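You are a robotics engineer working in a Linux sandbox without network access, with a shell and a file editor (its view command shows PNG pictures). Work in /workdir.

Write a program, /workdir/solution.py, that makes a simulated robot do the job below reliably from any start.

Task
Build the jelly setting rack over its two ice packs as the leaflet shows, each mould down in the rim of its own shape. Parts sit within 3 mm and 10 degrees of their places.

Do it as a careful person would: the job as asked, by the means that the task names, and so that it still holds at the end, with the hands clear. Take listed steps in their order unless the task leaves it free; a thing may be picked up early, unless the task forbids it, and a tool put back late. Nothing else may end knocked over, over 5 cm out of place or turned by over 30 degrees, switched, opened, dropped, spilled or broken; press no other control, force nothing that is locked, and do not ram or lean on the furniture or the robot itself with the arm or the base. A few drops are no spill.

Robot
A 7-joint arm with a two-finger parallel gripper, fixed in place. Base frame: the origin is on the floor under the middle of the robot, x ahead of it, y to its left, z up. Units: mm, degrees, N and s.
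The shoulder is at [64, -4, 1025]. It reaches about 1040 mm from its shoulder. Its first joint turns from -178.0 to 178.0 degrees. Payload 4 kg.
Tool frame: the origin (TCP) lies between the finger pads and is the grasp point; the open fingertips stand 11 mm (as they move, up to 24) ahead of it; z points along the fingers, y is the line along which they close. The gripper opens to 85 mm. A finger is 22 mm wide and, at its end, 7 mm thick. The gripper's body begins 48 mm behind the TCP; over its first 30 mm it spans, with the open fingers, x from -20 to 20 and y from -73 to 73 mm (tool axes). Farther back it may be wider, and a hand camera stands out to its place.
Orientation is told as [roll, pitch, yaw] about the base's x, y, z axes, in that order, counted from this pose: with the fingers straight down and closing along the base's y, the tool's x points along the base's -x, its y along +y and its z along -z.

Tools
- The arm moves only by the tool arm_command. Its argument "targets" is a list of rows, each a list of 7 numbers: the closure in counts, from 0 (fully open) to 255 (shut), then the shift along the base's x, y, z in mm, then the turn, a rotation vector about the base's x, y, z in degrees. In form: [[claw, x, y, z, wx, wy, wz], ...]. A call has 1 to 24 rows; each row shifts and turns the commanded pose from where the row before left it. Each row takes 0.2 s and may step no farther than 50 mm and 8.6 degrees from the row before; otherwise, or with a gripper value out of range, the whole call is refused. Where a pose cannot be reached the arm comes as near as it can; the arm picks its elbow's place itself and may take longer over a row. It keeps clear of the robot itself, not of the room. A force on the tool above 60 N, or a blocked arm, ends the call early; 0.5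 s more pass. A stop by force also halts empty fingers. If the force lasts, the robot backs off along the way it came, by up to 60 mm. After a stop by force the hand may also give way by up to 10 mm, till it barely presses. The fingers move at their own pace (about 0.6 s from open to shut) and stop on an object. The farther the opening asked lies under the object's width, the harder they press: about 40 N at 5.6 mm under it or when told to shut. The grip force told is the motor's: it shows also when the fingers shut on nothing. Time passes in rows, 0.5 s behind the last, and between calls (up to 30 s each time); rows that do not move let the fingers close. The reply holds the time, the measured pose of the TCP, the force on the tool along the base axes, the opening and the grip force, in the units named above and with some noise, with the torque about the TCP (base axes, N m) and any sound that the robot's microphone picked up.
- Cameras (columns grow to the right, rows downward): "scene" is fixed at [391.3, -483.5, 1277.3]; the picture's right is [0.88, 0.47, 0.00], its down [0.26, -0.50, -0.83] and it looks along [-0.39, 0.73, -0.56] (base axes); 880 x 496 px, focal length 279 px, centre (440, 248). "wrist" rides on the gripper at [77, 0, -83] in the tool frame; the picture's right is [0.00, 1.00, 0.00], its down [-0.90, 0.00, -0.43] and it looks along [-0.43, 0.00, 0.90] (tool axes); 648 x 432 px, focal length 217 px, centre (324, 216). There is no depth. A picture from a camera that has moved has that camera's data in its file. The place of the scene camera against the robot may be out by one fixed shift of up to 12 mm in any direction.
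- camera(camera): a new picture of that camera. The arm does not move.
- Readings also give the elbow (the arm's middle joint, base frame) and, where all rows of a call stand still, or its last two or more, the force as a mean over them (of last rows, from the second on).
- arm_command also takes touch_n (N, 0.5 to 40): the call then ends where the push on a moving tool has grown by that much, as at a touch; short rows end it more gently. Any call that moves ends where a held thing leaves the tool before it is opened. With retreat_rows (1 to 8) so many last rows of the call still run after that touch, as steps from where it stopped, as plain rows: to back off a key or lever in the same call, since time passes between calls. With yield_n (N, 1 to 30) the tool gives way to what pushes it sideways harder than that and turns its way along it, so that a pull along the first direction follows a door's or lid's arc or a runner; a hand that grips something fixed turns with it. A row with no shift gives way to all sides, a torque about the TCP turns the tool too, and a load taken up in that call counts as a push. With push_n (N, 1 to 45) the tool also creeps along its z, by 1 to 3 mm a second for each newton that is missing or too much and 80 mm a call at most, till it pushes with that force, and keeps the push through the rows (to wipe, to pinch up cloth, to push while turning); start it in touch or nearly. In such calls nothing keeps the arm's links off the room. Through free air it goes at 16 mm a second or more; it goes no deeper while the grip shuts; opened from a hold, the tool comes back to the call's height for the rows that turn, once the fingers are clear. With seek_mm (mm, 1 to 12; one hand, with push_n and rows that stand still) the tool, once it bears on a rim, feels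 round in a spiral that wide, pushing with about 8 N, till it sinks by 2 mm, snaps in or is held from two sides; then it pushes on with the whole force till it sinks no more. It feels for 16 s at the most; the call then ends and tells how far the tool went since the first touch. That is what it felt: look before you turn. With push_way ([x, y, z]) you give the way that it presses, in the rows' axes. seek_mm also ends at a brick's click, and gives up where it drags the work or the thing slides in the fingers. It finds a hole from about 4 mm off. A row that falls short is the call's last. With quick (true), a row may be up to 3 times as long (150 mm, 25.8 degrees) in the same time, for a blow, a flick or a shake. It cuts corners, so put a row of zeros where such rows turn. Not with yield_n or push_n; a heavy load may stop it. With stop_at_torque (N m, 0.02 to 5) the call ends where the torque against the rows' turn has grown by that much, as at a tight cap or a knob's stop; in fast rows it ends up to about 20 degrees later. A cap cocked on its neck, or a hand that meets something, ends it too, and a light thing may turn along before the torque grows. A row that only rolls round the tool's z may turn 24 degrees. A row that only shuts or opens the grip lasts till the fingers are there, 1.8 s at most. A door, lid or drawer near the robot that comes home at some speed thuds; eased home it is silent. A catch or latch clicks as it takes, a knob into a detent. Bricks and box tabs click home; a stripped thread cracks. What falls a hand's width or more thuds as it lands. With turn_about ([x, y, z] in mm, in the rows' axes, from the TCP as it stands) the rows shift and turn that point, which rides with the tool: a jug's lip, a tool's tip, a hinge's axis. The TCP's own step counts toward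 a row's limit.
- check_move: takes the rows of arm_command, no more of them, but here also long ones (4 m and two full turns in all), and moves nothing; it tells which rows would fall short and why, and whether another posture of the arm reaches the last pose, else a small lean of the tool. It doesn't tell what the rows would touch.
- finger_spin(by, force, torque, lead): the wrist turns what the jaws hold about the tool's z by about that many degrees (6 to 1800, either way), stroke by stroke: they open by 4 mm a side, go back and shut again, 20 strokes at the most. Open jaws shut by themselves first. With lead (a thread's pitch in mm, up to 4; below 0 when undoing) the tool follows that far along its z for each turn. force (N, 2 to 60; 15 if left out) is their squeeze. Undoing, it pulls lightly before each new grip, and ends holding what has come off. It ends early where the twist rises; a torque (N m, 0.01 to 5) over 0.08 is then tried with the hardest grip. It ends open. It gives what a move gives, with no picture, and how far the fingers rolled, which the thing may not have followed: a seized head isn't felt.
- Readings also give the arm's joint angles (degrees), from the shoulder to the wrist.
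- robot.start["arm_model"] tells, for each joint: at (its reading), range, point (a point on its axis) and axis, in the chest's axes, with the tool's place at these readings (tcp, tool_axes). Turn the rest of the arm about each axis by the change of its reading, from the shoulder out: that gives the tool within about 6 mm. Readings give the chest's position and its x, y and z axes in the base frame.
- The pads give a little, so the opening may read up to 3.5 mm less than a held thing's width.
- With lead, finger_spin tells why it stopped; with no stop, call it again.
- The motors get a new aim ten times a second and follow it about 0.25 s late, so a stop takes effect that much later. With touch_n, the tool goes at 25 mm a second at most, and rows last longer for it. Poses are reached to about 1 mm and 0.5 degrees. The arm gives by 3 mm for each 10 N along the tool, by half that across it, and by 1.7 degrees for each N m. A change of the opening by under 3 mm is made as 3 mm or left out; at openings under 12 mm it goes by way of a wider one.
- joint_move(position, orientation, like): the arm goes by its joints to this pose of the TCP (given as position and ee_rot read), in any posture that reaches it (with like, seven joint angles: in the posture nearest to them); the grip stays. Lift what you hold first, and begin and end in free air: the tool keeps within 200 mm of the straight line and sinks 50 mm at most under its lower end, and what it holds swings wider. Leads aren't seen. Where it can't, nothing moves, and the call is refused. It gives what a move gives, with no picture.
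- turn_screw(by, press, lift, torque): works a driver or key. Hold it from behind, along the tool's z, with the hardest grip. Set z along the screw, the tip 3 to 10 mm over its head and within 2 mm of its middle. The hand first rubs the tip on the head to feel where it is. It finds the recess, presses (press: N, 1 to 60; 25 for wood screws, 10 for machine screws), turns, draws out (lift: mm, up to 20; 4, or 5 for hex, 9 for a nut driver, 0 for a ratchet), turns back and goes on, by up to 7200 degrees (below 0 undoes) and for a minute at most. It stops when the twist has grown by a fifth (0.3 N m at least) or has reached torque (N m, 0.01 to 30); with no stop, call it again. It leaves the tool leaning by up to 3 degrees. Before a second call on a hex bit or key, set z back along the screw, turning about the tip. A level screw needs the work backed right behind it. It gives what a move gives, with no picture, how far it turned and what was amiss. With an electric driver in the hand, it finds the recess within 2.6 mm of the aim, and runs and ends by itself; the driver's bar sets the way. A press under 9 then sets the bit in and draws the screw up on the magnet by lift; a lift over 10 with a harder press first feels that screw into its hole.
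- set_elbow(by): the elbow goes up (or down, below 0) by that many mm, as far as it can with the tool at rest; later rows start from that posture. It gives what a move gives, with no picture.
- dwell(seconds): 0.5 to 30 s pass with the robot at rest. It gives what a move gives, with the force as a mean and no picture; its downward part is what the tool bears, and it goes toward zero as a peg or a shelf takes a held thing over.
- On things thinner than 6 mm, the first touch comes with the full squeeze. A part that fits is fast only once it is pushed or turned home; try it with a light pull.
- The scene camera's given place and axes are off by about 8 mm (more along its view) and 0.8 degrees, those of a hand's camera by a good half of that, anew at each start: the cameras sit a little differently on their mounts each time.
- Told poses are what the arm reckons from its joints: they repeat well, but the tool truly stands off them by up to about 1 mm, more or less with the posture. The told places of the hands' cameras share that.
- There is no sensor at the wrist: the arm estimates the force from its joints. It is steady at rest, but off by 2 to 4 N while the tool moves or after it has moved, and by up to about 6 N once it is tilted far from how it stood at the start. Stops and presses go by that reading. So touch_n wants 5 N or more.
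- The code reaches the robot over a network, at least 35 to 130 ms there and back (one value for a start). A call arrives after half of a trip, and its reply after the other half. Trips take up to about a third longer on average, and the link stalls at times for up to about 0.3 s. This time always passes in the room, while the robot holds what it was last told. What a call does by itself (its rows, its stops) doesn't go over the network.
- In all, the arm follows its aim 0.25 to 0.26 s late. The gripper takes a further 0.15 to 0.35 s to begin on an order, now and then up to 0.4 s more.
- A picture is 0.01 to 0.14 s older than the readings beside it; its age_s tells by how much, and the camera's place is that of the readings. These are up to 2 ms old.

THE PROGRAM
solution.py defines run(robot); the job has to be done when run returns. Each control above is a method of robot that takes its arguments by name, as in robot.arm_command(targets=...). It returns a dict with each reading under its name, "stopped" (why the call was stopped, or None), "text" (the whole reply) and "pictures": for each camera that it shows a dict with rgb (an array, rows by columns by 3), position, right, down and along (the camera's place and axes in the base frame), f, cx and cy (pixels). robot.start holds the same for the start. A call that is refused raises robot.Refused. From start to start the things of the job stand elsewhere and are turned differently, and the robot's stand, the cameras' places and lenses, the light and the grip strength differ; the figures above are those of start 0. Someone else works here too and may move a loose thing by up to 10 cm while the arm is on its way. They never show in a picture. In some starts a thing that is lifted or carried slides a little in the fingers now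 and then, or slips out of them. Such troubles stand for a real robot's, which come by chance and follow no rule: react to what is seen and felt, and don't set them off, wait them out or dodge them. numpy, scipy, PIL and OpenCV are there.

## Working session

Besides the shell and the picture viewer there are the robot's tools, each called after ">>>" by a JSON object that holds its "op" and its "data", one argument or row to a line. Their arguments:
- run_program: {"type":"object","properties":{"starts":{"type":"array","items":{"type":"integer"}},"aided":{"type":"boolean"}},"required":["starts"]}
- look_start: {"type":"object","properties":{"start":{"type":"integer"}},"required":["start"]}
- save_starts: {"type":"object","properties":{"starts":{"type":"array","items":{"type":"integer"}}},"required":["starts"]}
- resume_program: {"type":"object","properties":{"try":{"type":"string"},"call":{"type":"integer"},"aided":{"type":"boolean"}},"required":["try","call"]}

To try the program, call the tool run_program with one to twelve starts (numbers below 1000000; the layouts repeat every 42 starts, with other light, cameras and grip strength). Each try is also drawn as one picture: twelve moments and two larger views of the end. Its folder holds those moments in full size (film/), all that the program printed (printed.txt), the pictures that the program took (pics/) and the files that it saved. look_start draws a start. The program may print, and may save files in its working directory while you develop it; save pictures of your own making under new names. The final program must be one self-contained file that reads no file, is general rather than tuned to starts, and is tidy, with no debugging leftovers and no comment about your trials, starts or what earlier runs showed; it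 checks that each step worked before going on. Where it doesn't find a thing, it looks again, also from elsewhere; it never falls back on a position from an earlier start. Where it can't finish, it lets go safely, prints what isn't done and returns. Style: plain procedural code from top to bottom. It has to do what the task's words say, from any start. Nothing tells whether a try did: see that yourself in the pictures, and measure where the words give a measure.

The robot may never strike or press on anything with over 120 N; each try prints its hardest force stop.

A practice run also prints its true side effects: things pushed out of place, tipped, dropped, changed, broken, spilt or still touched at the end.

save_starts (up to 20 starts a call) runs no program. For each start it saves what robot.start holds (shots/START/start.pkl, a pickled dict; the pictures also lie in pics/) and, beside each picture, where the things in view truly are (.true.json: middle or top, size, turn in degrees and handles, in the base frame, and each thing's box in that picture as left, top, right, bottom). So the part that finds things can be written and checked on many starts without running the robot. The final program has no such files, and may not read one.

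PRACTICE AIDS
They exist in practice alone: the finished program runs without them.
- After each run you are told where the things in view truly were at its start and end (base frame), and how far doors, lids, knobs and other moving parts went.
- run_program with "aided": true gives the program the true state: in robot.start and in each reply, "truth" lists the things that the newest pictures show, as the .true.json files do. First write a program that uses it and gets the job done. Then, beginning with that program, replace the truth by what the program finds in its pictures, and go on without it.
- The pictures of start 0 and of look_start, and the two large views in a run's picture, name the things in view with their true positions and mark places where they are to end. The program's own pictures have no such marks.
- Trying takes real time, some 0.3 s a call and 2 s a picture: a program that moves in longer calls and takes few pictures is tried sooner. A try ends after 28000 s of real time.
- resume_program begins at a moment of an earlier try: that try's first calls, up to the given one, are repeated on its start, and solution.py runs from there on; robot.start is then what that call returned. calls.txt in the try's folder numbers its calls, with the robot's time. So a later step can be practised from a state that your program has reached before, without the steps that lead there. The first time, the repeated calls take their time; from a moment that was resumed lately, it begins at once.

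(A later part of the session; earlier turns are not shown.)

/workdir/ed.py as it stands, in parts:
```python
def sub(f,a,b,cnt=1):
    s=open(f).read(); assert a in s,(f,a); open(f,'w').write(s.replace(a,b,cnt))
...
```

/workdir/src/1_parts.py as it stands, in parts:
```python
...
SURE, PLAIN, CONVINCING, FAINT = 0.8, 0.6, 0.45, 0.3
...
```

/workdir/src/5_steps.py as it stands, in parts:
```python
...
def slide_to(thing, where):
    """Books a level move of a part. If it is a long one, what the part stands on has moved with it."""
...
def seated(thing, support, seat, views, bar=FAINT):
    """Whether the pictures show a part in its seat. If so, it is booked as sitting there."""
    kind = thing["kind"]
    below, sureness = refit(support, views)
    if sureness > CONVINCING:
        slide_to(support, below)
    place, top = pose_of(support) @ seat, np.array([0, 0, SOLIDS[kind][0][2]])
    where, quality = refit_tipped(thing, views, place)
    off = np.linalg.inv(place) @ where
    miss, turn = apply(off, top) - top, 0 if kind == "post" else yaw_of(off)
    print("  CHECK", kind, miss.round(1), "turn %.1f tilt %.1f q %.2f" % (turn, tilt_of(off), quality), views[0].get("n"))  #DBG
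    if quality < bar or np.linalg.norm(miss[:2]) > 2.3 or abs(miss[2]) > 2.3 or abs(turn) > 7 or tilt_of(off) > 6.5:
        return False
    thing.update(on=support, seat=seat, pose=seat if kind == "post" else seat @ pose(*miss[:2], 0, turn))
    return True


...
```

```bash
cd /workdir; cp -r src src_v6; python3 - <<'E'
from ed import *
sub(S,"""    if sureness > CONVINCING:
        slide_to(support, below)""","""    if sureness > PLAIN:
        slide_to(support, below)""")
E
tail -5 src/3_motion.py | cat -A | cut -c1-100; head -4 src/4_plan.py | cat -A | cut -c1-100; cat src/1_parts.py
```

```text
    """A picture from the nearest pose to this one that is in reach and clear of everything."""$
    tool = within_reach(tool)$
    travel(within_reach(raised(tool, rises_needed([tool])[0])))$
    return look()$
$
$
$
# ---------------------------------------------------------------- planning a grip$
$
"""Builds the jelly setting rack in its ice pan.

The order is the leaflet's: two ice packs, the white deck, its six moulds, four posts, the teal
deck, its six moulds. Every part is found, followed in the hand and checked in its place by
fitting its edges to pictures of the wrist camera. Lengths are in mm, angles in degrees. A pose is
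a 4 x 4 matrix; a part's origin is the middle of its underside.
"""
from colorsys import hsv_to_rgb
from itertools import product

import cv2
import numpy as np
from scipy.interpolate import CubicSpline
from scipy.ndimage import maximum_filter1d
from scipy.optimize import least_squares
from scipy.spatial.transform import Rotation

# ---------------------------------------------------------------- the kit

# The middle line of each mould's lip: its symmetry, and its radii over half of one sector.
LIPS = {
    "heart": (1, [11.9, 12.2, 13.3, 15.2, 16.9, 18.4, 19.6, 20.7, 21.5, 22.0, 22.4, 22.5, 22.3, 21.8, 21.0, 20.1,
                  19.1, 18.1, 17.1, 16.4, 15.8, 15.3, 15.1, 14.9, 15.0, 15.2, 15.7, 16.4, 17.4, 18.2, 18.5]),
    "star": (5, [23.0, 22.7, 21.9, 20.4, 18.9, 17.6, 16.6, 15.9, 15.6]),
    "leaf": (2, [27.3, 26.9, 25.4, 23.7, 22.3, 21.0, 20.0, 19.1, 18.3, 17.6, 17.0, 16.5, 16.1, 15.8, 15.5, 15.3,
                 15.2, 15.1, 15.1]),
    "square": (4, [17.9, 18.0, 18.2, 18.7, 19.4, 20.3, 21.5, 22.7, 23.1]),
    "triangle": (3, [22.9, 22.6, 21.7, 19.9, 18.4, 17.2, 16.3, 15.5, 15.0, 14.6, 14.3, 14.1, 14.1]),
    "hexagon": (6, [20.8, 20.6, 20.0, 19.4, 19.1, 18.9, 18.8]),
}
# The rims of a deck as (shape, x, y, turn); each has a twin half a turn round the deck's middle.
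RIMS = {
    "white deck": [("star", 0, 37.2, 90), ("leaf", 58, 37, 30), ("heart", -58, 38.3, 90)],
    "teal deck": [("triangle", 0, 37.1, 90), ("hexagon", 58, 37, 90), ("square", -58, 37, 0)],
}
SMALL, LARGE = [*LIPS, "post"], [*RIMS, "pan"]
SOCKETS = [(98, 55), (-98, 55), (98, -55), (-98, -55)]
POCKETS = [(42, 0), (-42, 0)]
# Heights of the kit's floors and features.
TRAY_FLOOR, PAN_FLOOR, LEDGE, PLATE, SOCKET, RIM, MOULD, POST, PEG = 3, 5, 28, 3, 10, 8, 24, 50, 8
COUNT = {"pan": 1, "white deck": 1, "teal deck": 1, "pack": 2, **{shape: 2 for shape in LIPS}, "post": 4}
KINDS = [*COUNT, "lying post"]
FOLD = {**{kind: 2 for kind in KINDS}, **{shape: fold for shape, (fold, _) in LIPS.items()}, "post": 12}
HUE = {"heart": 330, "star": 48, "leaf": 130, "square": 212, "triangle": 272, "hexagon": 24,
       "pack": 208, "teal deck": 172}
GREY = np.array([1, 1, 1]) / 3
TONE = {"pack": np.array([-0.7, 0, 0.7]), "teal deck": np.array([-0.7, 0.7, 0])}
# Over a part's underside: the height of the grip, and the least height of the fingertips.
HOLD = {"pack": (15, 6.5), "post": (40, 24), "lying post": (9, 1.5),
        **{deck: (25, 13) for deck in RIMS}, **{shape: (22, 10.5) for shape in LIPS}}
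# The directions in which the jaws may close on a part, each with its drawback.
JAWS = {"pack": {0: 0, 90: 4}, "post": {0: 0}, "lying post": {90: 0}, "white deck": {90: 0}, "teal deck": {90: 0},
        "square": {0: 0}, "hexagon": {30: 0}, "triangle": {0: 0}, "star": {0: 0},
        "heart": {0: 0, 90: 0.6, 135: 0.4, -135: 0.4}, "leaf": {90: 0, 78: 2.5, 102: 2.5, 0: 4}}
# A post's own frame in that of a lying post.
LYING = np.array([[0, 0, 1, -POST / 2], [0, 1, 0, 0], [-1, 0, 0, 9], [0, 0, 0, 1]])

# ---------------------------------------------------------------- the robot

SHOULDER = np.array([60, 0, 1025])
WRIST_TO_TCP, ARM_REACH, ARM_FOLDED = 309.5, 731, 285
CAMERA_IN_TOOL, OPEN = np.array([77, 0, -83]), 85
# The height of a standard counter, which the survey refines, and the part of it that is searched.
COUNTER_GUESS, WORKPLACE = 740, ([320, -330], [850, 800])
# The places of the camera over the counter for a survey: x, y, heading, lean.
SURVEY = [(480, -150, -70, 8), (640, -110, 0, 25), (470, 80, 75, 12), (630, 170, -35, 20),
          (470, 320, 115, 5), (620, 400, 15, 28), (470, 590, -20, 10), (640, 620, 60, 25)]
# How well the edges of a fitted part show in the pictures, from 0 to 1.
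SURE, PLAIN, CONVINCING, FAINT = 0.8, 0.6, 0.45, 0.3
# How far a part may be off, along and about three axes, as it stands or as it hangs in the jaws.
STANDING, LOOSE = np.array([5, 5, 0.3, 0.1, 0.1, 8]), np.array([5, 5, 4, 10, 10, 8])
FIRM, SLID = np.array([0.7, 1, 0.3, 0.3, 0.5, 1]), np.array([2, 1, 2, 1, 2, 2])
HOVER, HEADROOM, ATTEMPTS = 40, 16, 8
# Offsets, along and across the jaws, for further tries to set a part that does not go down.
NUDGES = [(0, 0), (0, 0), (2.5, 0), (-2.5, 0), (0, 2), (0, -2)]

state = {}


class Setback(Exception):
    """A step did not go as it should and may be tried again; the text tells how."""


class Failure(Exception):
    """The job can't be finished; the text tells why."""


# ---------------------------------------------------------------- poses and outlines

def pose(x=0, y=0, z=0, yaw=0):
    return frame([x, y, z], Rotation.from_euler("z", yaw, degrees=True).as_matrix())


def frame(position, axes):
    result = np.eye(4)
    result[:3, :3], result[:3, 3] = axes, position
    return result


def tool_pose(position, heading, lean, roll=0):
    """The camera's side faces `heading`; with a positive lean the fingers point that way too."""
    return frame(position, Rotation.from_euler("ZYX", [heading, -lean, 180 + roll], degrees=True).as_matrix())


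def tool_angles(tool):
    heading, pitch, roll = Rotation.from_matrix(tool[:3, :3]).as_euler("ZYX", degrees=True)
    return np.array([heading, -pitch, wrap(roll - 180)])


def apply(where, points):
    return np.asarray(points) @ where[:3, :3].T + where[:3, 3]


def raised(where, height):
    return pose(z=height) @ where


def wrap(angle, period=360):
    return (angle + period / 2) % period - period / 2


def yaw_of(where):
    return np.degrees(np.arctan2(where[1, 0], where[0, 0]))


def tilt_of(where):
    return np.degrees(np.arccos(np.clip(where[2, 2], -1, 1)))


def turn_between(a, b):
    """The rotation vector, in the base's axes, that takes pose a to pose b."""
    return Rotation.from_matrix(b[:3, :3] @ a[:3, :3].T).as_rotvec(degrees=True)


def angle_between(a, b):
    return np.linalg.norm(turn_between(a, b))


def distance(a, b):
    return np.linalg.norm(a[:3, 3] - b[:3, 3])


def apart(a, b):
    """The distance of two poses as seen from above."""
    return np.linalg.norm(a[:2, 3] - b[:2, 3])


def unit(vectors):
    return vectors / np.maximum(np.linalg.norm(vectors, axis=-1, keepdims=True), 1e-9)


def circle(radius, count=24, at=(0, 0)):
    """Outlines are pairs of points and outward normals in the plane."""
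    angles = np.arange(count) * 2 * np.pi / count
    normals = np.c_[np.cos(angles), np.sin(angles)]
    return normals * radius + at, normals


def rectangle(half_x, half_y, corner, spacing=4, at=(0, 0)):
    """The four straight sides, without the corners."""
    points, normals = [], []
    for sign in (1, -1):
        for x in np.linspace(corner - half_x, half_x - corner, max(2, int(2 * (half_x - corner) / spacing))):
            points.append([x, sign * half_y])
            normals.append([0, sign])
        for y in np.linspace(corner - half_y, half_y - corner, max(2, int(2 * (half_y - corner) / spacing))):
            points.append([sign * half_x, y])
            normals.append([sign, 0])
    return np.array(points) + at, np.array(normals, float)


def lip(shape, offset, count=60, at=(0, 0), turn=0):
    fold, radii = LIPS[shape]
    radii = np.r_[radii, radii[-2::-1]]
    radius = CubicSpline(np.linspace(0, 2 * np.pi / fold, len(radii)), radii, bc_type="periodic")
    angles = np.arange(count) * 2 * np.pi / count
    out = np.c_[np.cos(angles), np.sin(angles)]
    normals = unit(out * radius(angles)[:, None] - out[:, ::-1] * [-1, 1] * radius(angles, 1)[:, None])
    spin = pose(yaw=turn)[:2, :2]
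    return (out * radius(angles)[:, None] + offset * normals) @ spin.T + at, normals @ spin.T


def rims_of(deck):
    return [(shape, side * x, side * y, turn + 90 - 90 * side) for shape, x, y, turn in RIMS[deck] for side in (1, -1)]


def at_height(points, height):
    return np.c_[points, np.full(len(points), height)]


# ---------------------------------------------------------------- what the parts look like

def edge(outline, height, tone=None, facing=(-2, 2), line=False, tint=(0, 0, 0)):
    """Edge points. Across them `tone` falls outward, or is high on a thin line; with no tone, any
    change of colour counts in which `tint` does not rise. They show within a range of `facing`:
    -1 is toward the camera, 1 away from it."""
    points, normals = outline
    count = len(points)
    return {"points": at_height(points, height), "normals": at_height(normals, 0),
            "tone": np.tile(np.zeros(3) if tone is None else tone, (count, 1)), "tint": np.tile(tint, (count, 1)),
            "facing": np.tile(facing, (count, 1)), "line": np.full(count, line)}


def tint_of(kind):
    colour = np.array(hsv_to_rgb(HUE[kind] / 360, 1, 1))
    return unit(colour - colour.mean())


def edges_of(kind):
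    tone, near, far = TONE.get(kind, GREY), (-2, 0), (0, 2)
    if kind in LIPS:
        parts = [edge(lip(kind, -1), MOULD, -GREY), edge(lip(kind, 1), MOULD, None, (-0.15, 2), tint=tint_of(kind)),
                 edge(lip(kind, -1), 2, None, (-2, -0.15), tint=tint_of(kind))]
    elif kind == "pack":
        parts = [edge(rectangle(25, 37.5, 5, 2.5), 16.7, tone, far), edge(rectangle(25, 37.5, 5, 2.5), 3.7, tone, near)]
        parts += [edge(rectangle(15.7, 2.6, 1.5, 4, (0, y)), 20, -GREY) for y in (-18.7, 0, 18.7)]
    elif kind == "post":
        parts = [edge(circle(9.1, 40), POST, GREY), edge(circle(9, 40), 0, None, (-2, -0.06)),
                 edge(circle(2.2, 10), POST + PEG, GREY), edge(circle(3.8, 16), POST, None, (-2, 0.1))]
    elif kind == "lying post":
        parts = [edge(rectangle(25, 9.2, 1, 2), 9, GREY), edge(rectangle(33, 3.2, 0, 2), 9, GREY)]
        ends = [(abs(parts[0]["points"][:, 1]) > 4.5), abs(parts[1]["points"][:, 0]) > 26]
        parts = [{key: values[keep] for key, values in part.items()} for part, keep in zip(parts, ends)]
    elif kind == "pan":
        parts = [edge(rectangle(116, 73.5, 20), 38, GREY, line=True), edge(rectangle(114.9, 72.4, 20), 38, -GREY)]
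        parts += [edge(rectangle(8.6, 59.8, 2, 3, (x, 0)), LEDGE, GREY) for x in (99, -99)]
    else:
        parts = [edge(rectangle(110, 67.5, 24), PLATE, tone, far), edge(rectangle(110, 67.5, 24), 1, tone, near)]
        parts += [edge(circle(11, 20, at), SOCKET, GREY) for at in SOCKETS]
        parts += [edge(circle(4.5, 14, at), SOCKET - 1, -GREY) for at in SOCKETS]
        parts += [edge(lip(shape, 2.8, 30, (x, y), turn), PLATE + RIM, GREY, line=True)
                  for shape, x, y, turn in rims_of(kind)]
    return {key: np.concatenate([part[key] for part in parts]) for key in parts[0]}


def solids_of(kind):
    """A part as upright prisms: (outline points, underside, top)."""
    if kind in LIPS:
        return [(lip(kind, 1)[0], 0, MOULD)]
    if kind == "pack":
        return [(rectangle(25, 37.5, 0)[0], 0, 20)]
    if kind == "post":
        return [(circle(9)[0], 0, POST), (circle(4, 8)[0], -PEG, POST + PEG)]
    if kind == "lying post":
        return [(rectangle(25, 9, 0)[0], 0, 16), (rectangle(33, 4, 0)[0], 5, 13)]
    if kind == "pan":
        return [(rectangle(117, 74.5, 0)[0], 0, 38)] + \
               [(rectangle(9, 60, 0, at=(x, 0))[0], 0, LEDGE) for x in (99, -99)]
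    return [(rectangle(110, 67.5, 0)[0], 0, PLATE), (rectangle(28, 4, 0, 2)[0], 0, 36)] + \
           [(circle(11, at=at)[0], 0, SOCKET) for at in SOCKETS] + \
           [(lip(shape, 3.5, 40, (x, y), turn)[0], 0, PLATE + RIM) for shape, x, y, turn in rims_of(kind)]


def skin_of(kind):
    """Points on the walls of a part."""
    return np.vstack([at_height(points, z) for points, low, top in solids_of(kind)
                      for z in np.linspace(low, top, int((top - low) / 5) + 2)])


def bulk_of(kind):
    """A part as boxes (low corner, high corner) that hide what is behind them."""
    if kind == "pan":
        return np.array([[[-117, y - 1, 0], [117, y + 1, 38]] for y in (73.5, -73.5)] +
                        [[[x - 1, -74.5, 0], [x + 1, 74.5, 38]] for x in (116, -116)])
    least = 7 if kind in RIMS else 0
    return np.array([[[*outline.min(0), low], [*outline.max(0), max(top, least)]]
                     for outline, low, top in solids_of(kind)[:2]])


EDGES = {kind: edges_of(kind) for kind in KINDS}
SOLIDS = {kind: solids_of(kind) for kind in KINDS}
SKIN = {kind: skin_of(kind) for kind in KINDS}
BULK = {kind: bulk_of(kind) for kind in KINDS}


def grip_depth(kind):
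    """How far the fingers reach down over a part's top."""
    return BULK[kind][:, 1, 2].max() - HOLD[kind][1]


def fingertip(opening):
    """How far the fingertips stand ahead of the TCP."""
    return np.sqrt(57.15 ** 2 - (opening / 2 - 5.3) ** 2) - 32.9


def hand_boxes(opening):
    """The hand as boxes (low corner, high corner) in the tool frame; the camera's comes last."""
    half, tip = opening / 2, fingertip(opening)
    boxes = []
    for low, high in (([-11, half, tip - 16], [11, half + 7.5, tip]),
                      ([-11, half, tip - 38], [11, half + 13, tip - 16]),
                      ([-19, half, -48], [19, half + 26, tip - 38])):
        boxes += [(low, high), ([low[0], -high[1], low[2]], [high[0], -low[1], high[2]])]
    boxes += [([-20, -73, -78], [20, 73, -48]), ([-42, -48, -200], [42, 48, -75]), ([40, -46, -115], [100, 46, -68])]
    return np.array(boxes, float)


# ---------------------------------------------------------------- where the parts are

def base_of(thing, tool=None):
    """A thing's pose is kept relative to what it is "on": nothing, another thing, or the hand."""
    if thing["on"] == "hand":
        return state["tool"] if tool is None else tool
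    return np.eye(4) if thing["on"] is None else pose_of(thing["on"])


def pose_of(thing, tool=None):
    return base_of(thing, tool) @ thing["pose"]


def set_pose(thing, where):
    thing["pose"] = np.linalg.inv(base_of(thing)) @ where


def hand_over(thing, carrier):
    where = pose_of(thing)
    thing["on"] = carrier
    set_pose(thing, where)


def things_of(kind):
    return [thing for thing in state["things"] if thing["kind"] == kind]


def held():
    return next((thing for thing in state["things"] if thing["on"] == "hand"), None)
```

```bash
cd /workdir; cat src/2_vision.py
```

```text
# ---------------------------------------------------------------- pictures

def told_camera(picture):
    left, _, right = np.linalg.svd(np.stack([picture["right"], picture["down"], picture["along"]], 1))
    return frame(picture["position"], left @ right)


def look():
    """A picture of the wrist camera, with the camera's corrected place."""
    picture = state["robot"].camera(camera="wrist")["pictures"]["wrist"]
    told = told_camera(picture)
    return {"rgb": np.asarray(picture["rgb"], np.float32) / 255 * state["balance"], "told": told,
            "camera": told @ state["mount"], "f": picture["f"],
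            "centre": np.array([picture["cx"], picture["cy"]]) - 0.5,
            "tool": state["tool"], "opening": state["opening"]}


def project(view, points):
    local = (points - view["camera"][:3, 3]) @ view["camera"][:3, :3]
    return local[..., :2] / np.maximum(local[..., 2:], 1) * view["f"] + view["centre"]


def rays(view, pixels):
    flat = (pixels - view["centre"]) / view["f"]
    return np.concatenate([flat, np.ones_like(flat[..., :1])], -1) @ view["camera"][:3, :3].T


def on_plane(view, pixels, height):
    eye, ways = view["camera"][:3, 3], rays(view, pixels)
    return eye + ways * (height - eye[2]) / ways[..., 2:]


def sample(image, pixels):
    return cv2.remap(image, pixels.astype(np.float32), None, cv2.INTER_LINEAR)


def behind_boxes(view, points, where, boxes):
    """Which points are hidden by boxes given in the frame `where`."""
    back = np.linalg.inv(where)
    eye = apply(back, view["camera"][:3, 3])
    ways = apply(back, points) - eye + 1e-9
    ends = (boxes[:, :, None] - eye) / ways
    enter, leave = ends.min(1).max(-1), ends.max(1).min(-1)
    return ((enter < leave) & (enter < 0.985) & (leave > 0)).any(0)


def in_sight(view, points, owner):
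    """Which points of a part lie in the picture and are hidden neither by the hand nor by another part."""
    pixels = project(view, points)
    seen = ((pixels > 4) & (pixels < np.array(view["rgb"].shape[1::-1]) - 5)).all(1)
    seen &= ~behind_boxes(view, points, view["tool"], hand_boxes(view["opening"])[:-1])
    for thing in state["things"]:
        if thing is not owner:
            seen &= ~behind_boxes(view, points, pose_of(thing, view["tool"]), BULK[thing["kind"]])
    return seen


def trust_of(view):
    """From 0 to 1 for each pixel: it shows the room, not the hand, and steeply from above."""
    if "trust" not in view:
        rows, columns = view["rgb"].shape[:2]
        pixels = np.stack(np.meshgrid(np.arange(0, columns, 4) + 1.5, np.arange(0, rows, 4) + 1.5), -1)
        ways = unit(rays(view, pixels.reshape(-1, 2)))
        hidden = behind_boxes(view, view["camera"][:3, 3] + 500 * ways, view["tool"], hand_boxes(view["opening"])[:-1])
        trust = (~hidden * np.clip(-4 * ways[:, 2] - 2, 0, 1)).reshape(pixels.shape[:2]).astype(np.float32)
        view["trust"] = cv2.resize(cv2.erode(trust, np.ones((3, 3)), borderValue=0), (columns, rows))
    return view["trust"]


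def from_above(view, low, high, cell, height):
    """The picture and its trust laid onto a level plane, in cells from `low` to `high`."""
    lens = np.array([[view["f"], 0, view["centre"][0]], [0, view["f"], view["centre"][1]], [0, 0, 1]])
    plane = np.array([[cell, 0, low[0]], [0, cell, low[1]], [0, 0, height], [0, 0, 1]])
    warp = lens @ np.linalg.inv(view["camera"])[:3] @ plane
    size = [int(count) for count in (np.asarray(high) - low) / cell]
    rgb, trust = (cv2.warpPerspective(image, warp, size, flags=cv2.INTER_LINEAR | cv2.WARP_INVERSE_MAP)
                  for image in (view["rgb"], trust_of(view)))
    return rgb, trust * (warp[2, 0] * np.arange(size[0]) + warp[2, 1] * np.arange(size[1])[:, None] + warp[2, 2] > 0)


def colour_mask(kind, rgb):
    """Which pixels have the colour of this kind of part."""
    hue, saturation, value = np.moveaxis(cv2.cvtColor(rgb.astype(np.float32), cv2.COLOR_RGB2HSV), -1, 0)
    if kind in HUE:
        return (abs(wrap(hue - HUE[kind])) < 17) & (saturation > 0.3) & (value > 0.08)
    return (saturation < 0.22) & (value > 0.12)


# ---------------------------------------------------------------- the camera's true place

def texture_matches(views, reach):
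    """Spots of the speckled counter that show in two pictures: (picture, picture, pixel, pixel)."""
    eyes = np.array([view["camera"][:2, 3] for view in views])
    low, high, half, maps = eyes.min(0) - 260, eyes.max(0) + 260, 17, []
    for view in views:
        rgb, trust = from_above(view, low, high, 1, state["counter"])
        grey, saturation = cv2.cvtColor(rgb, cv2.COLOR_RGB2GRAY), cv2.cvtColor(rgb, cv2.COLOR_RGB2HSV)[..., 1]
        coarse = cv2.blur(grey, (15, 15))
        fine = cv2.GaussianBlur(grey, (0, 0), 1) - coarse
        grain = cv2.medianBlur(cv2.convertScaleAbs(fine / (coarse + 0.05), alpha=2000), 15)
        usable = (trust > 0.5) & (cv2.blur(saturation, (5, 5)) < 0.3) & (grain > 16)
        maps.append((fine, cv2.erode(usable.astype(np.uint8), np.ones((2 * half + 1, 2 * half + 1)))))
    matches, border = [], half + reach + 1
    for i, j in zip(*np.triu_indices(len(views), 1)):
        spots = np.argwhere((maps[i][1] & maps[j][1])[border:-border:16, border:-border:16]) * 16 + border
        for row, column in spots[::len(spots) // 40 + 1]:
            patch = maps[i][0][row - half:row + half + 1, column - half:column + half + 1]
            around = maps[j][0][row - border:row + border + 1, column - border:column + border + 1]
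            score = cv2.matchTemplate(around, patch, cv2.TM_CCOEFF_NORMED)
            r, c = np.array(np.unravel_index(score[1:-1, 1:-1].argmax(), (2 * reach + 1, 2 * reach + 1))) + 1
            if score[r, c] > 0.65:
                shift = np.array([c + peak_offset(*score[r, c - 1:c + 2]), r + peak_offset(*score[r - 1:r + 2, c])])
                spot = np.r_[low + [column, row], state["counter"]]
                matches.append([i, j, *project(views[i], spot), *project(views[j], spot + [*(shift - reach - 1), 0])])
    return np.array(matches).reshape(-1, 6)


def peak_offset(before, peak, after):
    return np.clip((before - after) / np.minimum(2 * (before - 2 * peak + after), -1e-9), -0.5, 0.5)


def small_move(values):
    return frame(values[:3], Rotation.from_rotvec(values[3:], degrees=True).as_matrix())


def calibrate(views):
    """Finds the camera's seat on its mount, the counter's height and the colour cast. Tells whether it could."""
    spread = np.r_[[8] * 3, [0.5] * 3, 1, np.tile([0.3] * 3 + [0.03] * 3, len(views))]
    values = np.zeros(len(spread))

    def misfit(trial):
        gaps = np.zeros((len(matches), 2))
        for k, view in enumerate(views):
            view["camera"] = view["told"] @ small_move(trial[:6]) @ small_move(trial[7 + 6 * k:13 + 6 * k])
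            for end, sign in ((0, 1), (1, -1)):
                mine = matches[:, end] == k
                spots = on_plane(view, matches[mine, 2 + 2 * end:4 + 2 * end], COUNTER_GUESS + trial[6])
                gaps[mine] += sign * spots[:, :2]
        return gaps.ravel()

    for reach, tolerances in ((22, (5, 2, 0.7, 0.3)), (4, (0.5, 0.25, 0.25))):
        matches = texture_matches(views, reach)
        if len(matches) < 40:
            return False
        for tolerance in tolerances:
            weight = 1 / np.sqrt(1 + (misfit(values) / tolerance) ** 2) / tolerance / 1.5
            values = least_squares(lambda trial: np.r_[misfit(trial) * weight, trial / spread], values, max_nfev=3).x
        state["mount"], state["counter"] = small_move(values[:6]), COUNTER_GUESS + values[6]
        error = np.median(abs(misfit(values)))
    if error > 0.4:
        return False
    colour = np.median([views[int(i)]["rgb"][int(v) - 4:int(v) + 5, int(u) - 4:int(u) + 5].mean((0, 1))
                        for i, _, u, v, _, _ in matches], 0)
    state["balance"] = (colour.mean() / colour).astype(np.float32)
    for view in views:
        view["rgb"] *= state["balance"]
    return True


# ---------------------------------------------------------------- fitting parts to pictures

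def on_a_deck(where):
    return any((abs(apply(np.linalg.inv(pose_of(deck)), where[:3, 3]) - [0, 0, 8]) < [115, 72, 12]).all()
               for deck in state["things"] if deck["kind"] in RIMS)


def flanks(view, thing, where):
    """The two lines along which a post's wall turns out of sight."""
    eye = apply(np.linalg.inv(where), view["camera"][:3, 3])[:2]
    angles = np.arctan2(eye[1], eye[0]) + np.arccos(9 / max(np.linalg.norm(eye), 9)) * np.repeat([1, -1], 15)
    normals = np.c_[np.cos(angles), np.sin(angles)]
    edges = edge((9 * normals, normals), np.tile(np.linspace(3, POST - 3, 15), 2), GREY)
    keep = in_sight(view, apply(where, edges["points"]), thing) & (np.linalg.norm(eye) > 20)
    return {key: values[keep] for key, values in edges.items()}


def visible_edges(view, thing, where):
    """The edge points of a part, and of the small parts on it, that the camera sees if it stands at `where`."""
    edges = EDGES[thing["kind"]]
    points, normals = apply(where, edges["points"]), edges["normals"] @ where[:3, :3].T
    facing = (unit(points - view["camera"][:3, 3]) * normals).sum(1)
    keep = (edges["facing"][:, 0] < facing) & (facing <= edges["facing"][:, 1]) & in_sight(view, points, thing)
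    if thing["kind"] in LIPS and thing["on"] != "hand" and on_a_deck(where):  # a rim hides its foot
        keep &= edges["points"][:, 2] > RIM
    if thing["on"] == "hand":  # the soft pads bulge over the edges that they press on
        x, y, z = abs(apply(np.linalg.inv(view["tool"]), points)).T
        keep &= (x > 14) | (y < view["opening"] / 2 - 3) | (thing["kind"] not in LIPS)
    groups = [{key: values[keep] for key, values in edges.items()}]
    if thing["kind"] == "post":
        groups.append(flanks(view, thing, where))
        if where[2, 3] > state["counter"] + 20:  # off its dark tray, a post may be darker than what is behind it
            groups = [{**group, "tone": 0 * group["tone"]} for group in groups]
    for load in state["things"]:
        if load["on"] is thing and load["kind"] not in RIMS:
            more = visible_edges(view, load, where @ load["pose"])
            groups.append({**more, "points": apply(load["pose"], more["points"]),
                           "normals": more["normals"] @ load["pose"][:3, :3].T})
    return {key: np.concatenate([group[key] for group in groups]) for key in edges}


def edge_strength(view, edges, where, offsets):
    """Where the edge points fall in the picture, the way across them, and how much the picture
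    looks like such an edge at these offsets (pixels) along that way."""
    points, normals = apply(where, edges["points"]), edges["normals"] @ where[:3, :3].T
    pixels = project(view, points)
    along = unit(project(view, points + 0.1 * np.cross(normals, where[:3, 2])) - pixels)
    across = along[:, ::-1] * [1, -1]
    across *= np.sign((across * (project(view, points + 0.1 * normals) - pixels)).sum(1))[:, None]

    def colour(shift):
        spots = pixels[:, None] + across[:, None] * (offsets + shift)[None, :, None]
        return sum(sample(view["rgb"], spots + aside * along[:, None]) for aside in (0.6, -0.6)) / 2

    inner, outer, tone = colour(-0.8), colour(0.8), edges["tone"][:, None]
    changes = np.array([inner - outer, unit(inner + 0.05) - unit(outer + 0.05)])
    fading = (changes * edges["tint"][:, None]).sum(3).max(0)
    gate = np.where(edges["tint"].any(1)[:, None], np.clip(fading / 0.03 - 0.3, 0, 1), 1)
    strength = np.where(edges["tone"].any(1)[:, None], ((inner - outer) * tone).sum(2),
                        gate * np.linalg.norm(inner - outer, axis=2) / 1.7)
    if edges["line"].any():
        middle = colour(0)
        drops = np.stack([((middle - colour(shift)) * tone).sum(2) for shift in (-2, 2)])
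        strength = np.where(edges["line"][:, None], np.minimum(drops.mean(0), 3 * drops.min(0)), strength)
    return pixels, across, strength / ((inner + outer).mean((1, 2))[:, None] / 2 + 0.15)


def agreement(view, edges, where):
    """For each edge point, up to 1: how well the picture shows it. Chance gives about 0."""
    strength = edge_strength(view, edges, where, np.zeros(1))[2][:, 0]
    return np.tanh((strength - 0.03 * ~edges["tone"].any(1)) / 0.04)


def fit(thing, views, start, spread):
    """Moves a part from `start` onto its edges in the pictures. `spread` tells how far it may be
    off along and about the base's axes, or the tool's if it is held."""
    middle, in_hand = apply(start, [0, 0, SKIN[thing["kind"]][:, 2].max() * 0.7]), thing["on"] == "hand"
    about, values, where = frame(middle, state["tool"][:3, :3] if in_hand else np.eye(3)), np.zeros(6), start
    seen = [(view, visible_edges(view, thing, pose_of(thing) if in_hand else start)) for view in views]
    seen = [(view, edges) for view, edges in seen if len(edges["points"]) >= 12]

    def moved(trial):
        return about @ small_move(trial) @ np.linalg.inv(about) @ start

    for reach in (3, 2.5, 2, 1.5, 1.5) if thing["kind"] in SMALL else (8, 6, 4, 3, 2, 1.5, 1.5):
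        normal, pull = np.diag(1 / np.square(spread)), -values / np.square(spread)
        offsets = np.arange(-reach - 0.5, reach + 0.6, 0.5)
        for view, edges in seen:
            pixels, across, strength = edge_strength(view, edges, where, offsets)
            core, rows = strength[:, 1:-1], np.arange(len(pixels))
            peaks = core * (core >= strength[:, :-2]) * (core > strength[:, 2:])
            best = (peaks * np.exp(-0.7 * (offsets[1:-1] / reach) ** 2)).argmax(1)
            gap = offsets[best + 1] + 0.5 * peak_offset(*(strength[rows, best + k] for k in range(3)))
            weight = np.tanh(np.maximum(peaks[rows, best] - 0.008, 0) / 0.05) / (1 + (3 * gap / reach) ** 2)
            weight *= 4 * min(1, 60 / len(gap))
            slopes = np.stack([((project(view, apply(moved(values + 0.01 * step), edges["points"])) - pixels)
                                * across).sum(1) / 0.01 for step in np.eye(6)], 1)
            normal += slopes.T @ (slopes * weight[:, None])
            pull += slopes.T @ (weight * gap)
        values = values + np.linalg.solve(normal, pull)
        where = moved(values)
    return where, np.concatenate([np.zeros(6)] + [agreement(view, edges, where) for view, edges in seen]).mean()


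def has_colour(thing, views, where):
    """Whether the part's top has its colour. A colourless part must also be smoother than the counter."""
    kind = thing["kind"]
    outline, _, top = SOLIDS[kind][0]
    points = apply(where, at_height(0.7 * outline, top))
    colours = np.vstack([sample(view["rgb"], project(view, points)[None])[0][in_sight(view, points, thing)]
                         for view in views])
    if len(colours) < 6 or colour_mask(kind, colours[None]).mean() < 0.6:
        return False
    grey = colours.mean(1)
    return kind in HUE or np.median(abs(np.diff(grey)) / (grey[1:] + 0.05)) < 0.05


def candidates(kind, views, low, high, height, yaws=None):
    """Level poses within a region at which the pictures show the edges of this kind of part."""
    if yaws is None:
        yaws = [0] if kind == "post" else np.arange(0, 360 / FOLD[kind], 8 if kind in LIPS else 4)
    edges, cell = EDGES[kind], 1 if kind in SMALL else 2
    use = (edges["facing"][:, 1] > 0.5) & ~edges["line"]
    points, normals, tone = edges["points"][use], edges["normals"][use, :2], TONE.get(kind, GREY)
    signs = np.where(edges["tone"][use].any(1), np.sign(edges["tone"][use] @ tone), 1)
    half = int(np.linalg.norm(points[:, :2], axis=1).max() / cell) + 2
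    low, high, slopes = np.array(low) - half * cell, np.array(high) + half * cell, {}
    for z in np.unique(points[:, 2]):
        total, weight = 0, 0.3
        for view in views:
            rgb, trust = from_above(view, low, high, cell, height + z)
            flat = cv2.GaussianBlur(cv2.transform(rgb, tone[None]), (0, 0), 0.8)
            slope = [cv2.Sobel(flat, -1, *way, scale=-1 / 8) for way in ((1, 0), (0, 1))]
            total = total + np.array(slope) * (trust / (cv2.magnitude(*slope) + 0.02))
            weight = weight + trust
        slopes[z] = cv2.merge(list(total / weight))
    scores = []
    for yaw in yaws:
        spin, score = pose(yaw=yaw)[:2, :2], 0
        cells = np.rint(points[:, :2] @ spin.T / cell).astype(int) + half
        for z, slope in slopes.items():
            kernel, mine = np.zeros((2 * half + 1, 2 * half + 1, 2), np.float32), points[:, 2] == z
            np.add.at(kernel, (cells[mine, 1], cells[mine, 0]), (normals @ spin.T * signs[:, None])[mine])
            score = score + cv2.matchTemplate(slope, kernel, cv2.TM_CCORR) / len(points)
        scores.append(score)
    best, best_yaw = np.max(scores, 0), np.asarray(yaws)[np.argmax(scores, 0)]
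    peaks = np.argwhere((best > 0.12) & (best >= cv2.dilate(best, np.ones((13, 13)))))
    peaks = sorted(peaks, key=lambda peak: -best[tuple(peak)])[:3 * COUNT.get(kind, 2) + 2]
    return [(best[tuple(peak)], pose(*(low + (peak[::-1] + half) * cell), height, best_yaw[tuple(peak)]))
            for peak in peaks]


def taken(thing, where):
    """Whether a part that is known already fills the room of what seems to be this small part at `where`."""
    skin = SKIN[thing["kind"]]
    core = apply(where, 0.4 * skin + 0.6 * skin.mean(0))
    for other in state["things"] if thing["kind"] not in LARGE else []:
        local, boxes = apply(np.linalg.inv(pose_of(other)), core)[:, None], BULK[other["kind"]]
        if other is not thing and ((boxes[:, 0] - 1 < local) & (local < boxes[:, 1] + 1)).all(2).any():
            return True
    return False


def find(thing, views, low, high, height):
    """The upright poses in a region that pass as this part, each with its quality, the best first."""
    found = []
    for score, start in candidates(thing["kind"], views, low, high, height):
        where, quality = fit(thing, views, start, STANDING)
        if quality > CONVINCING and has_colour(thing, views, where) and not taken(thing, where):
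            found.append((score * quality, pose(*where[:2, 3], height, yaw_of(where)), quality))
    return [entry[1:] for entry in sorted(found, key=lambda entry: -entry[0])]


def find_fallen(thing, views, low, high):
    """The pose, quality and kind of a part that may have come to rest at any height, level or tipped."""
    best = (pose_of(thing), 0, thing["kind"])
    for kind in ("post", "lying post") if "post" in thing["kind"] else (thing["kind"],):
        thing["kind"], found = kind, []
        for height in state["counter"] + np.arange(3, 110, 8):
            found += [(score, where) for score, where in candidates(kind, views, low, high, height)
                      if not taken(thing, where) and has_colour(thing, views, where)]
        for _, start in sorted(found, key=lambda entry: -entry[0])[:10]:
            where, quality = refit_tipped(thing, views, start)
            print("    fallen", kind, sp(where), "%.2f" % quality) if quality > 0.4 else 0  #DBG
            if quality > best[1] and not taken(thing, where) and has_colour(thing, views, where):
                best = (where, quality, kind)
    return best


def best_of(fits):
    return max(fits, key=lambda entry: entry[1])


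def refit(thing, views, spread=STANDING):
    """The pose and quality of a part that is about where it was believed to be."""
    start = pose_of(thing)
    where, quality = fit(thing, views, start, spread)
    if quality < SURE:
        around = candidates(thing["kind"], views, start[:2, 3] - 8, start[:2, 3] + 8, start[2, 3],
                            yaw_of(start) + np.arange(-8, 9, 4))
        where, quality = best_of([(where, quality)] + [fit(thing, views, guess, spread) for _, guess in around[:2]])
    print("    refit", thing["kind"], sp(start), "->", sp(where), "q %.2f" % quality, [v.get("n") for v in views])  #DBG
    return where, quality


def best_from(thing, views, starts):
    """The best fit from these poses; the better half goes on into each further round."""
    fits = [(start, 0) for start in starts]
    for count in (len(fits), 4, 2):
        fits = sorted((fit(thing, views, where, LOOSE) for where, _ in fits[:count]), key=lambda entry: -entry[1])
    return fits[0]


def refit_tipped(thing, views, start):
    """The pose and quality of a part that may lean on something or stand on top of it."""
    flat = pose(*start[:3, 3], yaw_of(start))
    top = flat @ pose(z=SOLIDS[thing["kind"]][0][2])
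    tip = 4 if thing["kind"] in RIMS else 14
    moves = [[0, 0, 8, 0, 0, 0]] + [[0, 0, 4, tip * x, tip * y, 0] for x, y in circle(1, 6)[0]]
    tipped = best_from(thing, views, [start] + [top @ small_move(move) @ np.linalg.inv(top) @ flat for move in moves])
    level = fit(thing, views, flat, LOOSE * [1, 1, 1, 0.01, 0.01, 1])
    return max(level, tipped, key=lambda entry: entry[1] - 0.006 * min(tilt_of(entry[0]), 20))


def find_by_colour(thing, views):
    """The pose, quality and kind of a part that may lean steeply, sought where its colour shows
    in two pictures and no known part accounts for it."""
    kind, normal, pull, gaps = thing["kind"], np.zeros((3, 3)), np.zeros(3), []
    for view in views:
        mask, eye = colour_mask(kind, view["rgb"]), view["camera"][:3, 3]
        spots = on_plane(view, np.argwhere(mask & (trust_of(view) > 0))[::7, ::-1], state["counter"] - 10)
        for other in state["things"]:
            if other is not thing and other["kind"] in HUE:
                spots = spots[~behind_boxes(view, spots, pose_of(other), BULK[other["kind"]] + [[-3], [3]])]
        if len(spots) < 20:
            return pose_of(thing), 0, kind
        way = unit(np.median(spots, 0) - eye)
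        across = np.eye(3) - np.outer(way, way)
        normal, pull = normal + across, pull + across @ eye
        gap = cv2.distanceTransform(np.uint8(~mask), cv2.DIST_L2, 3)
        gaps.append(np.minimum(gap, np.where(trust_of(view) > 0, np.float32(12), np.float32(2))))
    body = SKIN[kind] - SKIN[kind].mean(0)
    corners = 0.9 * body[(body @ np.transpose(list(product((1, -1), repeat=3)))).argmax(0)]
    draws = np.random.default_rng(0).uniform(-1, 1, (30000, 6))
    middles = np.linalg.solve(normal, pull) + draws[:, :3] * [12, 12, 25]
    axes = Rotation.from_euler("ZXY", draws[:, 3:] * [180, 70, 70], degrees=True).as_matrix()
    points = middles[:, None] + corners @ axes.transpose(0, 2, 1)
    misses = sum(sample(gap, project(view, points)).sum(1) for view, gap in zip(views, gaps))
    starts = [frame(middles[i], axes[i]) @ pose(*-SKIN[kind].mean(0)) for i in np.argsort(misses)[:100]]
    where, quality = best_from(thing, views, starts)
    print("    by colour", kind, np.linalg.solve(normal, pull).round(0), sp(where), "%.2f" % quality)  #DBG
    return where, 0 if taken(thing, where) else quality, kind


def refit_held(thing, view):
    """Measures how a part sits in the jaws. The farther it seems to have slid, the clearer that has to show."""
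    start, tool = pose_of(thing), state["tool"]
    middle = [0, 0, HOLD[thing["kind"]][0]]

    def merit(entry):
        shift = apply(entry[0], middle) - apply(start, middle)
        return entry[1] - 0.012 * np.linalg.norm(shift) - 0.03 * angle_between(start, entry[0])

    fits = [fit(thing, [view], start, FIRM)]
    for x, z in product(np.arange(-7.5, 8, 2.5), np.arange(-9, min(grip_depth(thing["kind"]), 22), 3)):
        fits.append(fit(thing, [view], pose(*tool[:3, :3] @ [x, 0, z]) @ start, SLID))
    for _ in range(2):
        fits += [fit(thing, [view], where, SLID) for where, _ in sorted(fits, key=merit)[-3:]]
    where, quality = max(fits, key=merit)
    print("    held", thing["kind"], "firm", rel(start, fits[0][0]), "q %.2f" % fits[0][1], "slid", rel(start, where), "q %.2f" % quality, view.get("n"))  #DBG
    if quality < FAINT:
        raise Setback(f"the {thing['kind']} does not show between the fingers as it should")
    set_pose(thing, where)
```

```bash
cd /workdir; cat src/3_motion.py src/4_plan.py; cat dev_tail.py; cat lg.sh
```

```text
# ---------------------------------------------------------------- moving

def note(reply):
    axes = Rotation.from_euler("xyz", reply["ee_rot"], degrees=True).as_matrix() @ np.diag([-1, 1, -1])
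    state.update(tool=frame(reply["position"], axes), opening=reply["gripper_width"])
    state["joints"] = reply["joint angles"]  #DBG
    if reply.get("stopped") or "sound" in reply.get("text", ""): print("    REPLY", reply["time"], reply["stopped"], reply["contact_force"], reply["gripper_width"], [l for l in reply["text"].split("\n") if "sound" in l])  #DBG
    return reply


def follow(poses, step=40, **options):
    """Takes the tool through these poses and tells whether it was stopped on the way."""
    rows, last, owed = [], state["tool"], np.zeros(6)
    for goal in poses:
        change = np.r_[goal[:3, 3] - last[:3, 3], turn_between(last, goal)]
        count = int(max(np.linalg.norm(change[:3]) / step, np.linalg.norm(change[3:]) / 7.5)) + 1
        for _ in range(count):
            owed += change / count
            rows.append([state["claw"], *owed.round(1).tolist()])
            owed -= rows[-1][1:]
        last = goal
    for first in range(0, len(rows), 24):
        stopped = note(state["robot"].arm_command(targets=rows[first:first + 24], **options))["stopped"]
        if grip_lost():
            raise Setback(f"the {held()['kind']} has slipped")
        if stopped:
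            return True
    return False


def move(poses, step=40, **options):
    if follow(poses, step, **options):
        raise Setback("the hand was stopped on its way")


def grip_lost():
    return held() is not None and state["opening"] < state["width"] - 4


def aim_fingers(opening):
    state["claw"] = int(np.clip(round(255 * (1 - opening / OPEN)), 0, 255))


def set_fingers(opening):
    aim_fingers(opening)
    note(state["robot"].arm_command(targets=[[state["claw"], 0, 0, 0, 0, 0, 0]]))


def wrist_of(tool):
    """The wrist joint as seen from the shoulder."""
    return tool[:3, 3] - WRIST_TO_TCP * tool[:3, 2] - SHOULDER


def bearing(tool):
    return np.degrees(np.arctan2(tool[1, 3] - SHOULDER[1], tool[0, 3] - SHOULDER[0]))


def twist_of(tool):
    """About the angle of the arm's last joint."""
    return wrap(tool_angles(tool)[0] - bearing(tool))


def within_reach(tool):
    wrist = wrist_of(tool)
    reach = np.linalg.norm(wrist)
    return pose(*unit(wrist[:2]) * (np.clip(reach, ARM_FOLDED, ARM_REACH + 2) - reach)) @ tool


def way_to(goal):
    """Poses from the tool's to the goal that stay in reach and never wind the wrist through its stop."""
    start = state["tool"]
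    first, last = (np.r_[tool[:3, 3], twist_of(tool), tool_angles(tool)[1:]] for tool in (start, goal))
    count = int(max(np.linalg.norm((last - first)[:3]) / 30, abs(last - first)[3:].max() / 6)) + 2
    poses = []
    for x, y, z, twist, lean, roll in np.linspace(first, last, count):
        poses.append(within_reach(tool_pose([x, y, z], bearing(pose(x, y)) + twist, lean, roll)))
    return [start, *poses[1:-1], goal]


def camera_over(spot, heading, lean):
    """The tool's pose that puts the wrist camera at this spot."""
    tool = tool_pose(spot, heading, lean)
    tool[:3, 3] -= tool[:3, :3] @ CAMERA_IN_TOOL
    return tool


def height_map():
    """The height of what stands on the counter, widened by a margin, in cells of 5 mm."""
    heights = np.full((400, 300), state["counter"] + TRAY_FLOOR + MOULD, np.float32)
    for thing in state["things"]:
        for outline, low, top in SOLIDS[thing["kind"]] if thing["on"] != "hand" else []:
            points = apply(pose_of(thing), np.r_[at_height(outline, low), at_height(outline, top)])
            layer = np.zeros_like(heights)
            cv2.fillConvexPoly(layer, cv2.convexHull(map_cells(points)), points[:, 2].max())
            heights = np.maximum(heights, layer)
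    return cv2.dilate(heights, np.ones((7, 7)))


def map_cells(points):
    return np.clip(np.rint(points[:, :2] / 5 + [0, 200]), 0, [299, 399]).astype(np.int32)


def rises_needed(poses):
    """How far each pose of the tool must be raised for the hand and its load, even if that slides
    down to the fingertips, to pass over everything."""
    steps = np.stack(np.meshgrid([0, 0.5, 1], np.linspace(0, 1, 7), [0, 0.5, 1]), -1).reshape(-1, 3)
    boxes = np.r_[hand_boxes(state["opening"]), hand_boxes(OPEN * (1 - state["claw"] / 255))]
    body = np.vstack([low + (high - low) * steps for low, high in boxes])
    if held():
        load = apply(held()["pose"], SKIN[held()["kind"]])
        body = np.r_[body, load, load + [0, 0, grip_depth(held()["kind"]) - HEADROOM / 2]]
    heights, rises = height_map(), []
    for tool in poses:
        points = apply(tool, body)
        columns, rows = map_cells(points).T
        rises.append(max(0, (heights[rows, columns] + HEADROOM - points[:, 2]).max()))
    return np.array(rises)


def travel(goal):
    """Straight up, over whatever stands in between, and straight down; with a load, feeling the way down."""
    if not near(goal, 8):
        poses = way_to(goal)
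        levels = maximum_filter1d([tool[2, 3] for tool in poses] + rises_needed(poses), 3)
        levels = np.minimum(np.maximum.accumulate(levels), np.maximum.accumulate(levels[::-1])[::-1])
        poses = [within_reach(raised(tool, level - tool[2, 3])) for tool, level in zip(poses, levels)]
        move([poses[0], *poses])
    if held():
        move([goal], 5, touch_n=12)
    else:
        move([goal])
    miss = distance(state["tool"], goal)
    print("    travel", goal[:3, 3].round(1), tool_angles(goal).round(0), "reach %.0f miss %.1f" % (np.linalg.norm(wrist_of(goal)), miss), state.get("joints"))  #DBG
    if miss > 6:
        raise Setback("the arm fell short of its goal")


def near(goal, tolerance):
    """Whether the tool stands straight above or below this pose."""
    return apart(state["tool"], goal) < tolerance and angle_between(state["tool"], goal) < tolerance


def settle(goal):
    """Corrects the tool's pose until it is as near to the goal as the arm can tell."""
    for _ in range(3):
        if distance(state["tool"], goal) < 0.6 and angle_between(state["tool"], goal) < 0.4:
            return
        move([goal], 10)


def lower(goal):
    """Goes down gently to the goal or to a touch, and tells how much of the way is left."""
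    follow([goal], 2.5, touch_n=7)
    return state["tool"][2, 3] - goal[2, 3]


def lift(height):
    move([raised(state["tool"], 12), raised(state["tool"], height)], 12)


def look_from(tool):
    """A picture from the nearest pose to this one that is in reach and clear of everything."""
    tool = within_reach(tool)
    travel(within_reach(raised(tool, rises_needed([tool])[0])))
    return look()



# ---------------------------------------------------------------- planning a grip

def grip_on(kind, direction, side, lean):
    """The tool's pose in a part's own frame, and the part's width between the jaws."""
    outline = SOLIDS[kind][1 if kind in RIMS else 0][0]
    along = outline @ pose(yaw=direction)[:2, 0]
    contacts = [np.average(outline, 0, np.exp(-abs(along - end) / 0.3)) for end in (along.min(), along.max())]
    (height, floor), slant = HOLD[kind], np.radians(lean)
    depth = min(16, (height - floor - 11 * abs(np.sin(slant))) / np.cos(slant))
    tool = tool_pose([*np.mean(contacts, 0), height], direction + 90 * side, lean)
    return tool @ pose(z=depth - fingertip(np.ptp(along))), np.ptp(along)


def obstacles(place, apart_from):
    """Points on the other parts around a pose."""
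    others = [thing for thing in state["things"] if thing is not apart_from]
    points = np.vstack([apply(pose_of(thing), SKIN[thing["kind"]]) for thing in others])
    return points[(np.linalg.norm(points[:, :2] - place[:2, 3], axis=1) < 150) & (points[:, 2] > place[2, 3])]


def room_for(tool, opening, points):
    """The gap between the hand and the nearest of these points."""
    local, boxes = apply(np.linalg.inv(tool), points), hand_boxes(opening)
    gaps = np.maximum(np.maximum(boxes[:, :1] - local, local - boxes[:, 1:]), 0)
    return np.sqrt(np.square(gaps).sum(2).min(initial=400))


def strain(tool, opening, points):
    """How ill a pose of the tool suits the arm and the room around it; infinite if it can't be taken."""
    reaches = [np.linalg.norm(wrist_of(raised(tool, height))) for height in (0, HOVER)]
    outward = tool[:2, 2] @ unit(tool[:2, 3] - SHOULDER[:2])
    if max(reaches) > ARM_REACH or min(reaches) < ARM_FOLDED or abs(twist_of(tool)) > 155 or outward < -0.55:
        return np.inf
    gap = room_for(tool, opening, points)
    lowest = tool[2, 3] + (hand_boxes(opening) * tool[2, :3]).min(1).sum(1).min()
    if gap < 0.7 or lowest < state["counter"] - 0.5:
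        return np.inf
    return (max(0, 4 - gap) ** 2 / 2 + (max(0, max(reaches) - 708) / 14) ** 2 + max(0, 330 - min(reaches)) / 40
            + (twist_of(tool) / 140) ** 4 + max(0, -outward))


def turns_of(kind):
    return [pose(yaw=yaw) for yaw in np.arange(0, 360, 360 / FOLD[kind])]


def best_setting(kind, grip, width, seat, points):
    """The strain and the tool's pose for setting a part, held with this grip, into its seat."""
    tools = [seat @ turn @ grip for turn in turns_of(kind)]
    costs = [strain(tool, width + 5, points) + off_course(tool) for tool in tools]
    return min(costs), tools[np.argmin(costs)]


def off_course(tool):
    return angle_between(state["tool"], tool) / 300


def grips_on(kind, seat, points):
    """The grips with which a part can be set into the seat, as (cost, grip, width)."""
    lying = kind == "lying post"  # taken with the hand leaning back, it stands when the hand leans far forward
    for (direction, drawback), side, lean in product(JAWS[kind].items(), (-1,) if lying else (1, -1),
                                                     (-25, -30, -35) if lying else range(0, 41, 5)):
        grip, width = grip_on(kind, direction, side, lean)
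        setting = best_setting("post", np.linalg.inv(LYING) @ grip, width, seat, points) if lying \
            else best_setting(kind, grip, width, seat, points)
        yield drawback + (lean / 30) ** 2 + setting[0], grip, width


def best_plan(things, seat):
    """The best way to take one of these parts, which are alike, so that it can be set into the seat."""
    best = {"cost": np.inf}
    for thing in things:
        kind, start = thing["kind"], pose_of(thing)
        points, slacks = obstacles(start, thing), (6,) if kind == "pack" else (14, 9, 5)
        for base, grip, width in grips_on(kind, seat, obstacles(seat, thing)):
            for turn, slack in product(turns_of(kind) if base < best["cost"] else [], slacks):
                tool = start @ turn @ grip
                cost = base + (14 - slack) ** 2 / 30 + strain(tool, width + slack, points) + off_course(tool)
                cost += 8 * sum(apart(tool, old) < 15 and abs(tool[:3, 1] @ old[:3, 1]) > 0.9 and slack == tried
                                for old, tried in thing.get("shunned", []))
                if cost < best["cost"]:
                    best = {"cost": cost, "thing": thing, "turn": turn, "tool": tool, "width": width, "slack": slack}
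    return best if "thing" in best else None



# ---- development logging
import pickle as _pk, time as _tm
_look, _run, _LOG, _LAST = look, run, [], {}
import builtins as _bi
_LOGF = open("log.txt", "w")
def print(*a):
    _bi.print(*a, file=_LOGF, flush=True)
    if a and isinstance(a[0], str) and a[0].startswith(("Setback", "Not done", "The ")): _bi.print(*a)
def _snap():
    ths = state["things"]
    ix = lambda o: o if o is None or isinstance(o, str) else next(i for i, t in enumerate(ths) if t is o)
    return [(t["kind"], ix(t["on"]), t["pose"].copy()) for t in ths]
def look():
    v = _look()
    _LOG.append({k: v[k] for k in v if k != "rgb"} | {"view": v if len(_LOG) < 8 else {"camera": v["camera"]}, "truth": _LAST.get("truth"), "things": _snap(), "time": _LAST.get("time")})
    v["n"] = len(_LOG) - 1
    h = held()
    if h and _LAST.get("truth"):
        tr = _LAST["truth"]; tr = tr["things"] if isinstance(tr, dict) else tr
        pts = SKIN[h["kind"]]; w = pose_of(h)
        c = apply(w, (pts.min(0) + pts.max(0)) / 2)
        t = min(tr, key=lambda t: np.linalg.norm(np.array(t["centre"]) - c))
        print("    TRUE", t["name"], (state["tool"][:3, :3].T @ (np.array(t["centre"]) - c)).round(1), "yaw %.0f" % wrap(t["yaw"] - yaw_of(w), 360 / FOLD[h["kind"]] if h["kind"] != "heart" else 90), "tilt", t["tilt"], "mine %.1f" % tilt_of(w), v["n"])
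    return v
class _Spy:
    def __init__(s, r): s.r = r
    def __getattr__(s, n):
        f = getattr(s.r, n)
        if n != "camera": return f
        def g(**k):
            r = f(**k); _LAST.update(truth=r.get("truth"), time=r.get("time")); return r
        return g
def sp(w): return '(%.1f %.1f %.1f y%.1f t%.1f)'%(*w[:3,3],yaw_of(w),tilt_of(w))
def run(robot):
    t0 = _tm.time()
    try:
        _run(_Spy(robot))
    finally:
        print("real seconds", _tm.time() - t0, "cpu", _tm.process_time(), "sim", _LAST.get("time"))
        for m in _LOG:
            m["camera"] = m.pop("view")["camera"]
        _pk.dump({"views": _LOG, "state": {k: v for k, v in state.items() if k != "robot"}}, open("meta.pkl", "wb"))
def rel(a, b): return '[%.1f %.1f %.1f | %.1f %.1f %.1f]' % (*(state["tool"][:3,:3].T @ (b[:3,3]-a[:3,3])), *(state["tool"][:3,:3].T @ turn_between(a, b)))
#!/bin/bash
# compact log of the unusual lines
for r in "$@"; do echo "== $r"; python3 - runs/$r/log.txt <<'P'
import sys,re,numpy as np
last=''
for l in open(sys.argv[1]):
    l=re.sub(' +',' ',l.rstrip()); n=[float(x) for x in re.findall(r'-?\d+\.\d*',l)]
    s=l.strip()
    if s.startswith('TRUE'): last=s; continue
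    if s.startswith('held'):
        t=[float(x) for x in re.findall(r'-?\d+\.\d*',last)][:3] if last and ('post' not in s or 'leg' in last) else [0]
        if n[13]<.6 or max(map(abs,n[10:13]))>2.5 or max(map(abs,n[7:10]))>5 or 2<np.linalg.norm(np.array(t)-n[7:10])<15 and 'tria' not in s and len(t)>1: print(' ',s,'||',last[5:] if len(t)>1 else '')
        last=''
    elif s.startswith('CHECK'):
        if max(abs(n[0]),abs(n[1]))>1.5 or n[2]>1.8 or abs(n[3])>4 or n[4]>3.5 or n[5]<.55: print(' ',s)
    elif s.startswith('lowered'):
        if n[0]>1.2 or n[0]<-2.2: print(' ',s[:40])
    elif s.startswith('gripped'):
        if n[0]>1.2: print(' ',s)
    elif s.startswith('nearby'):
        if abs(n[0]-n[5])+abs(n[1]-n[6])>4: print(' ',s)
    elif s.startswith('REPLY'):
        if 'changed by as much' not in s or 'sound' in s: print(' ',s[:110],s[s.find('['):] )
    elif not s.startswith(('travel','refit','plan','STEP','found','calibrated')): print(' ',s[:200])
P
done
```

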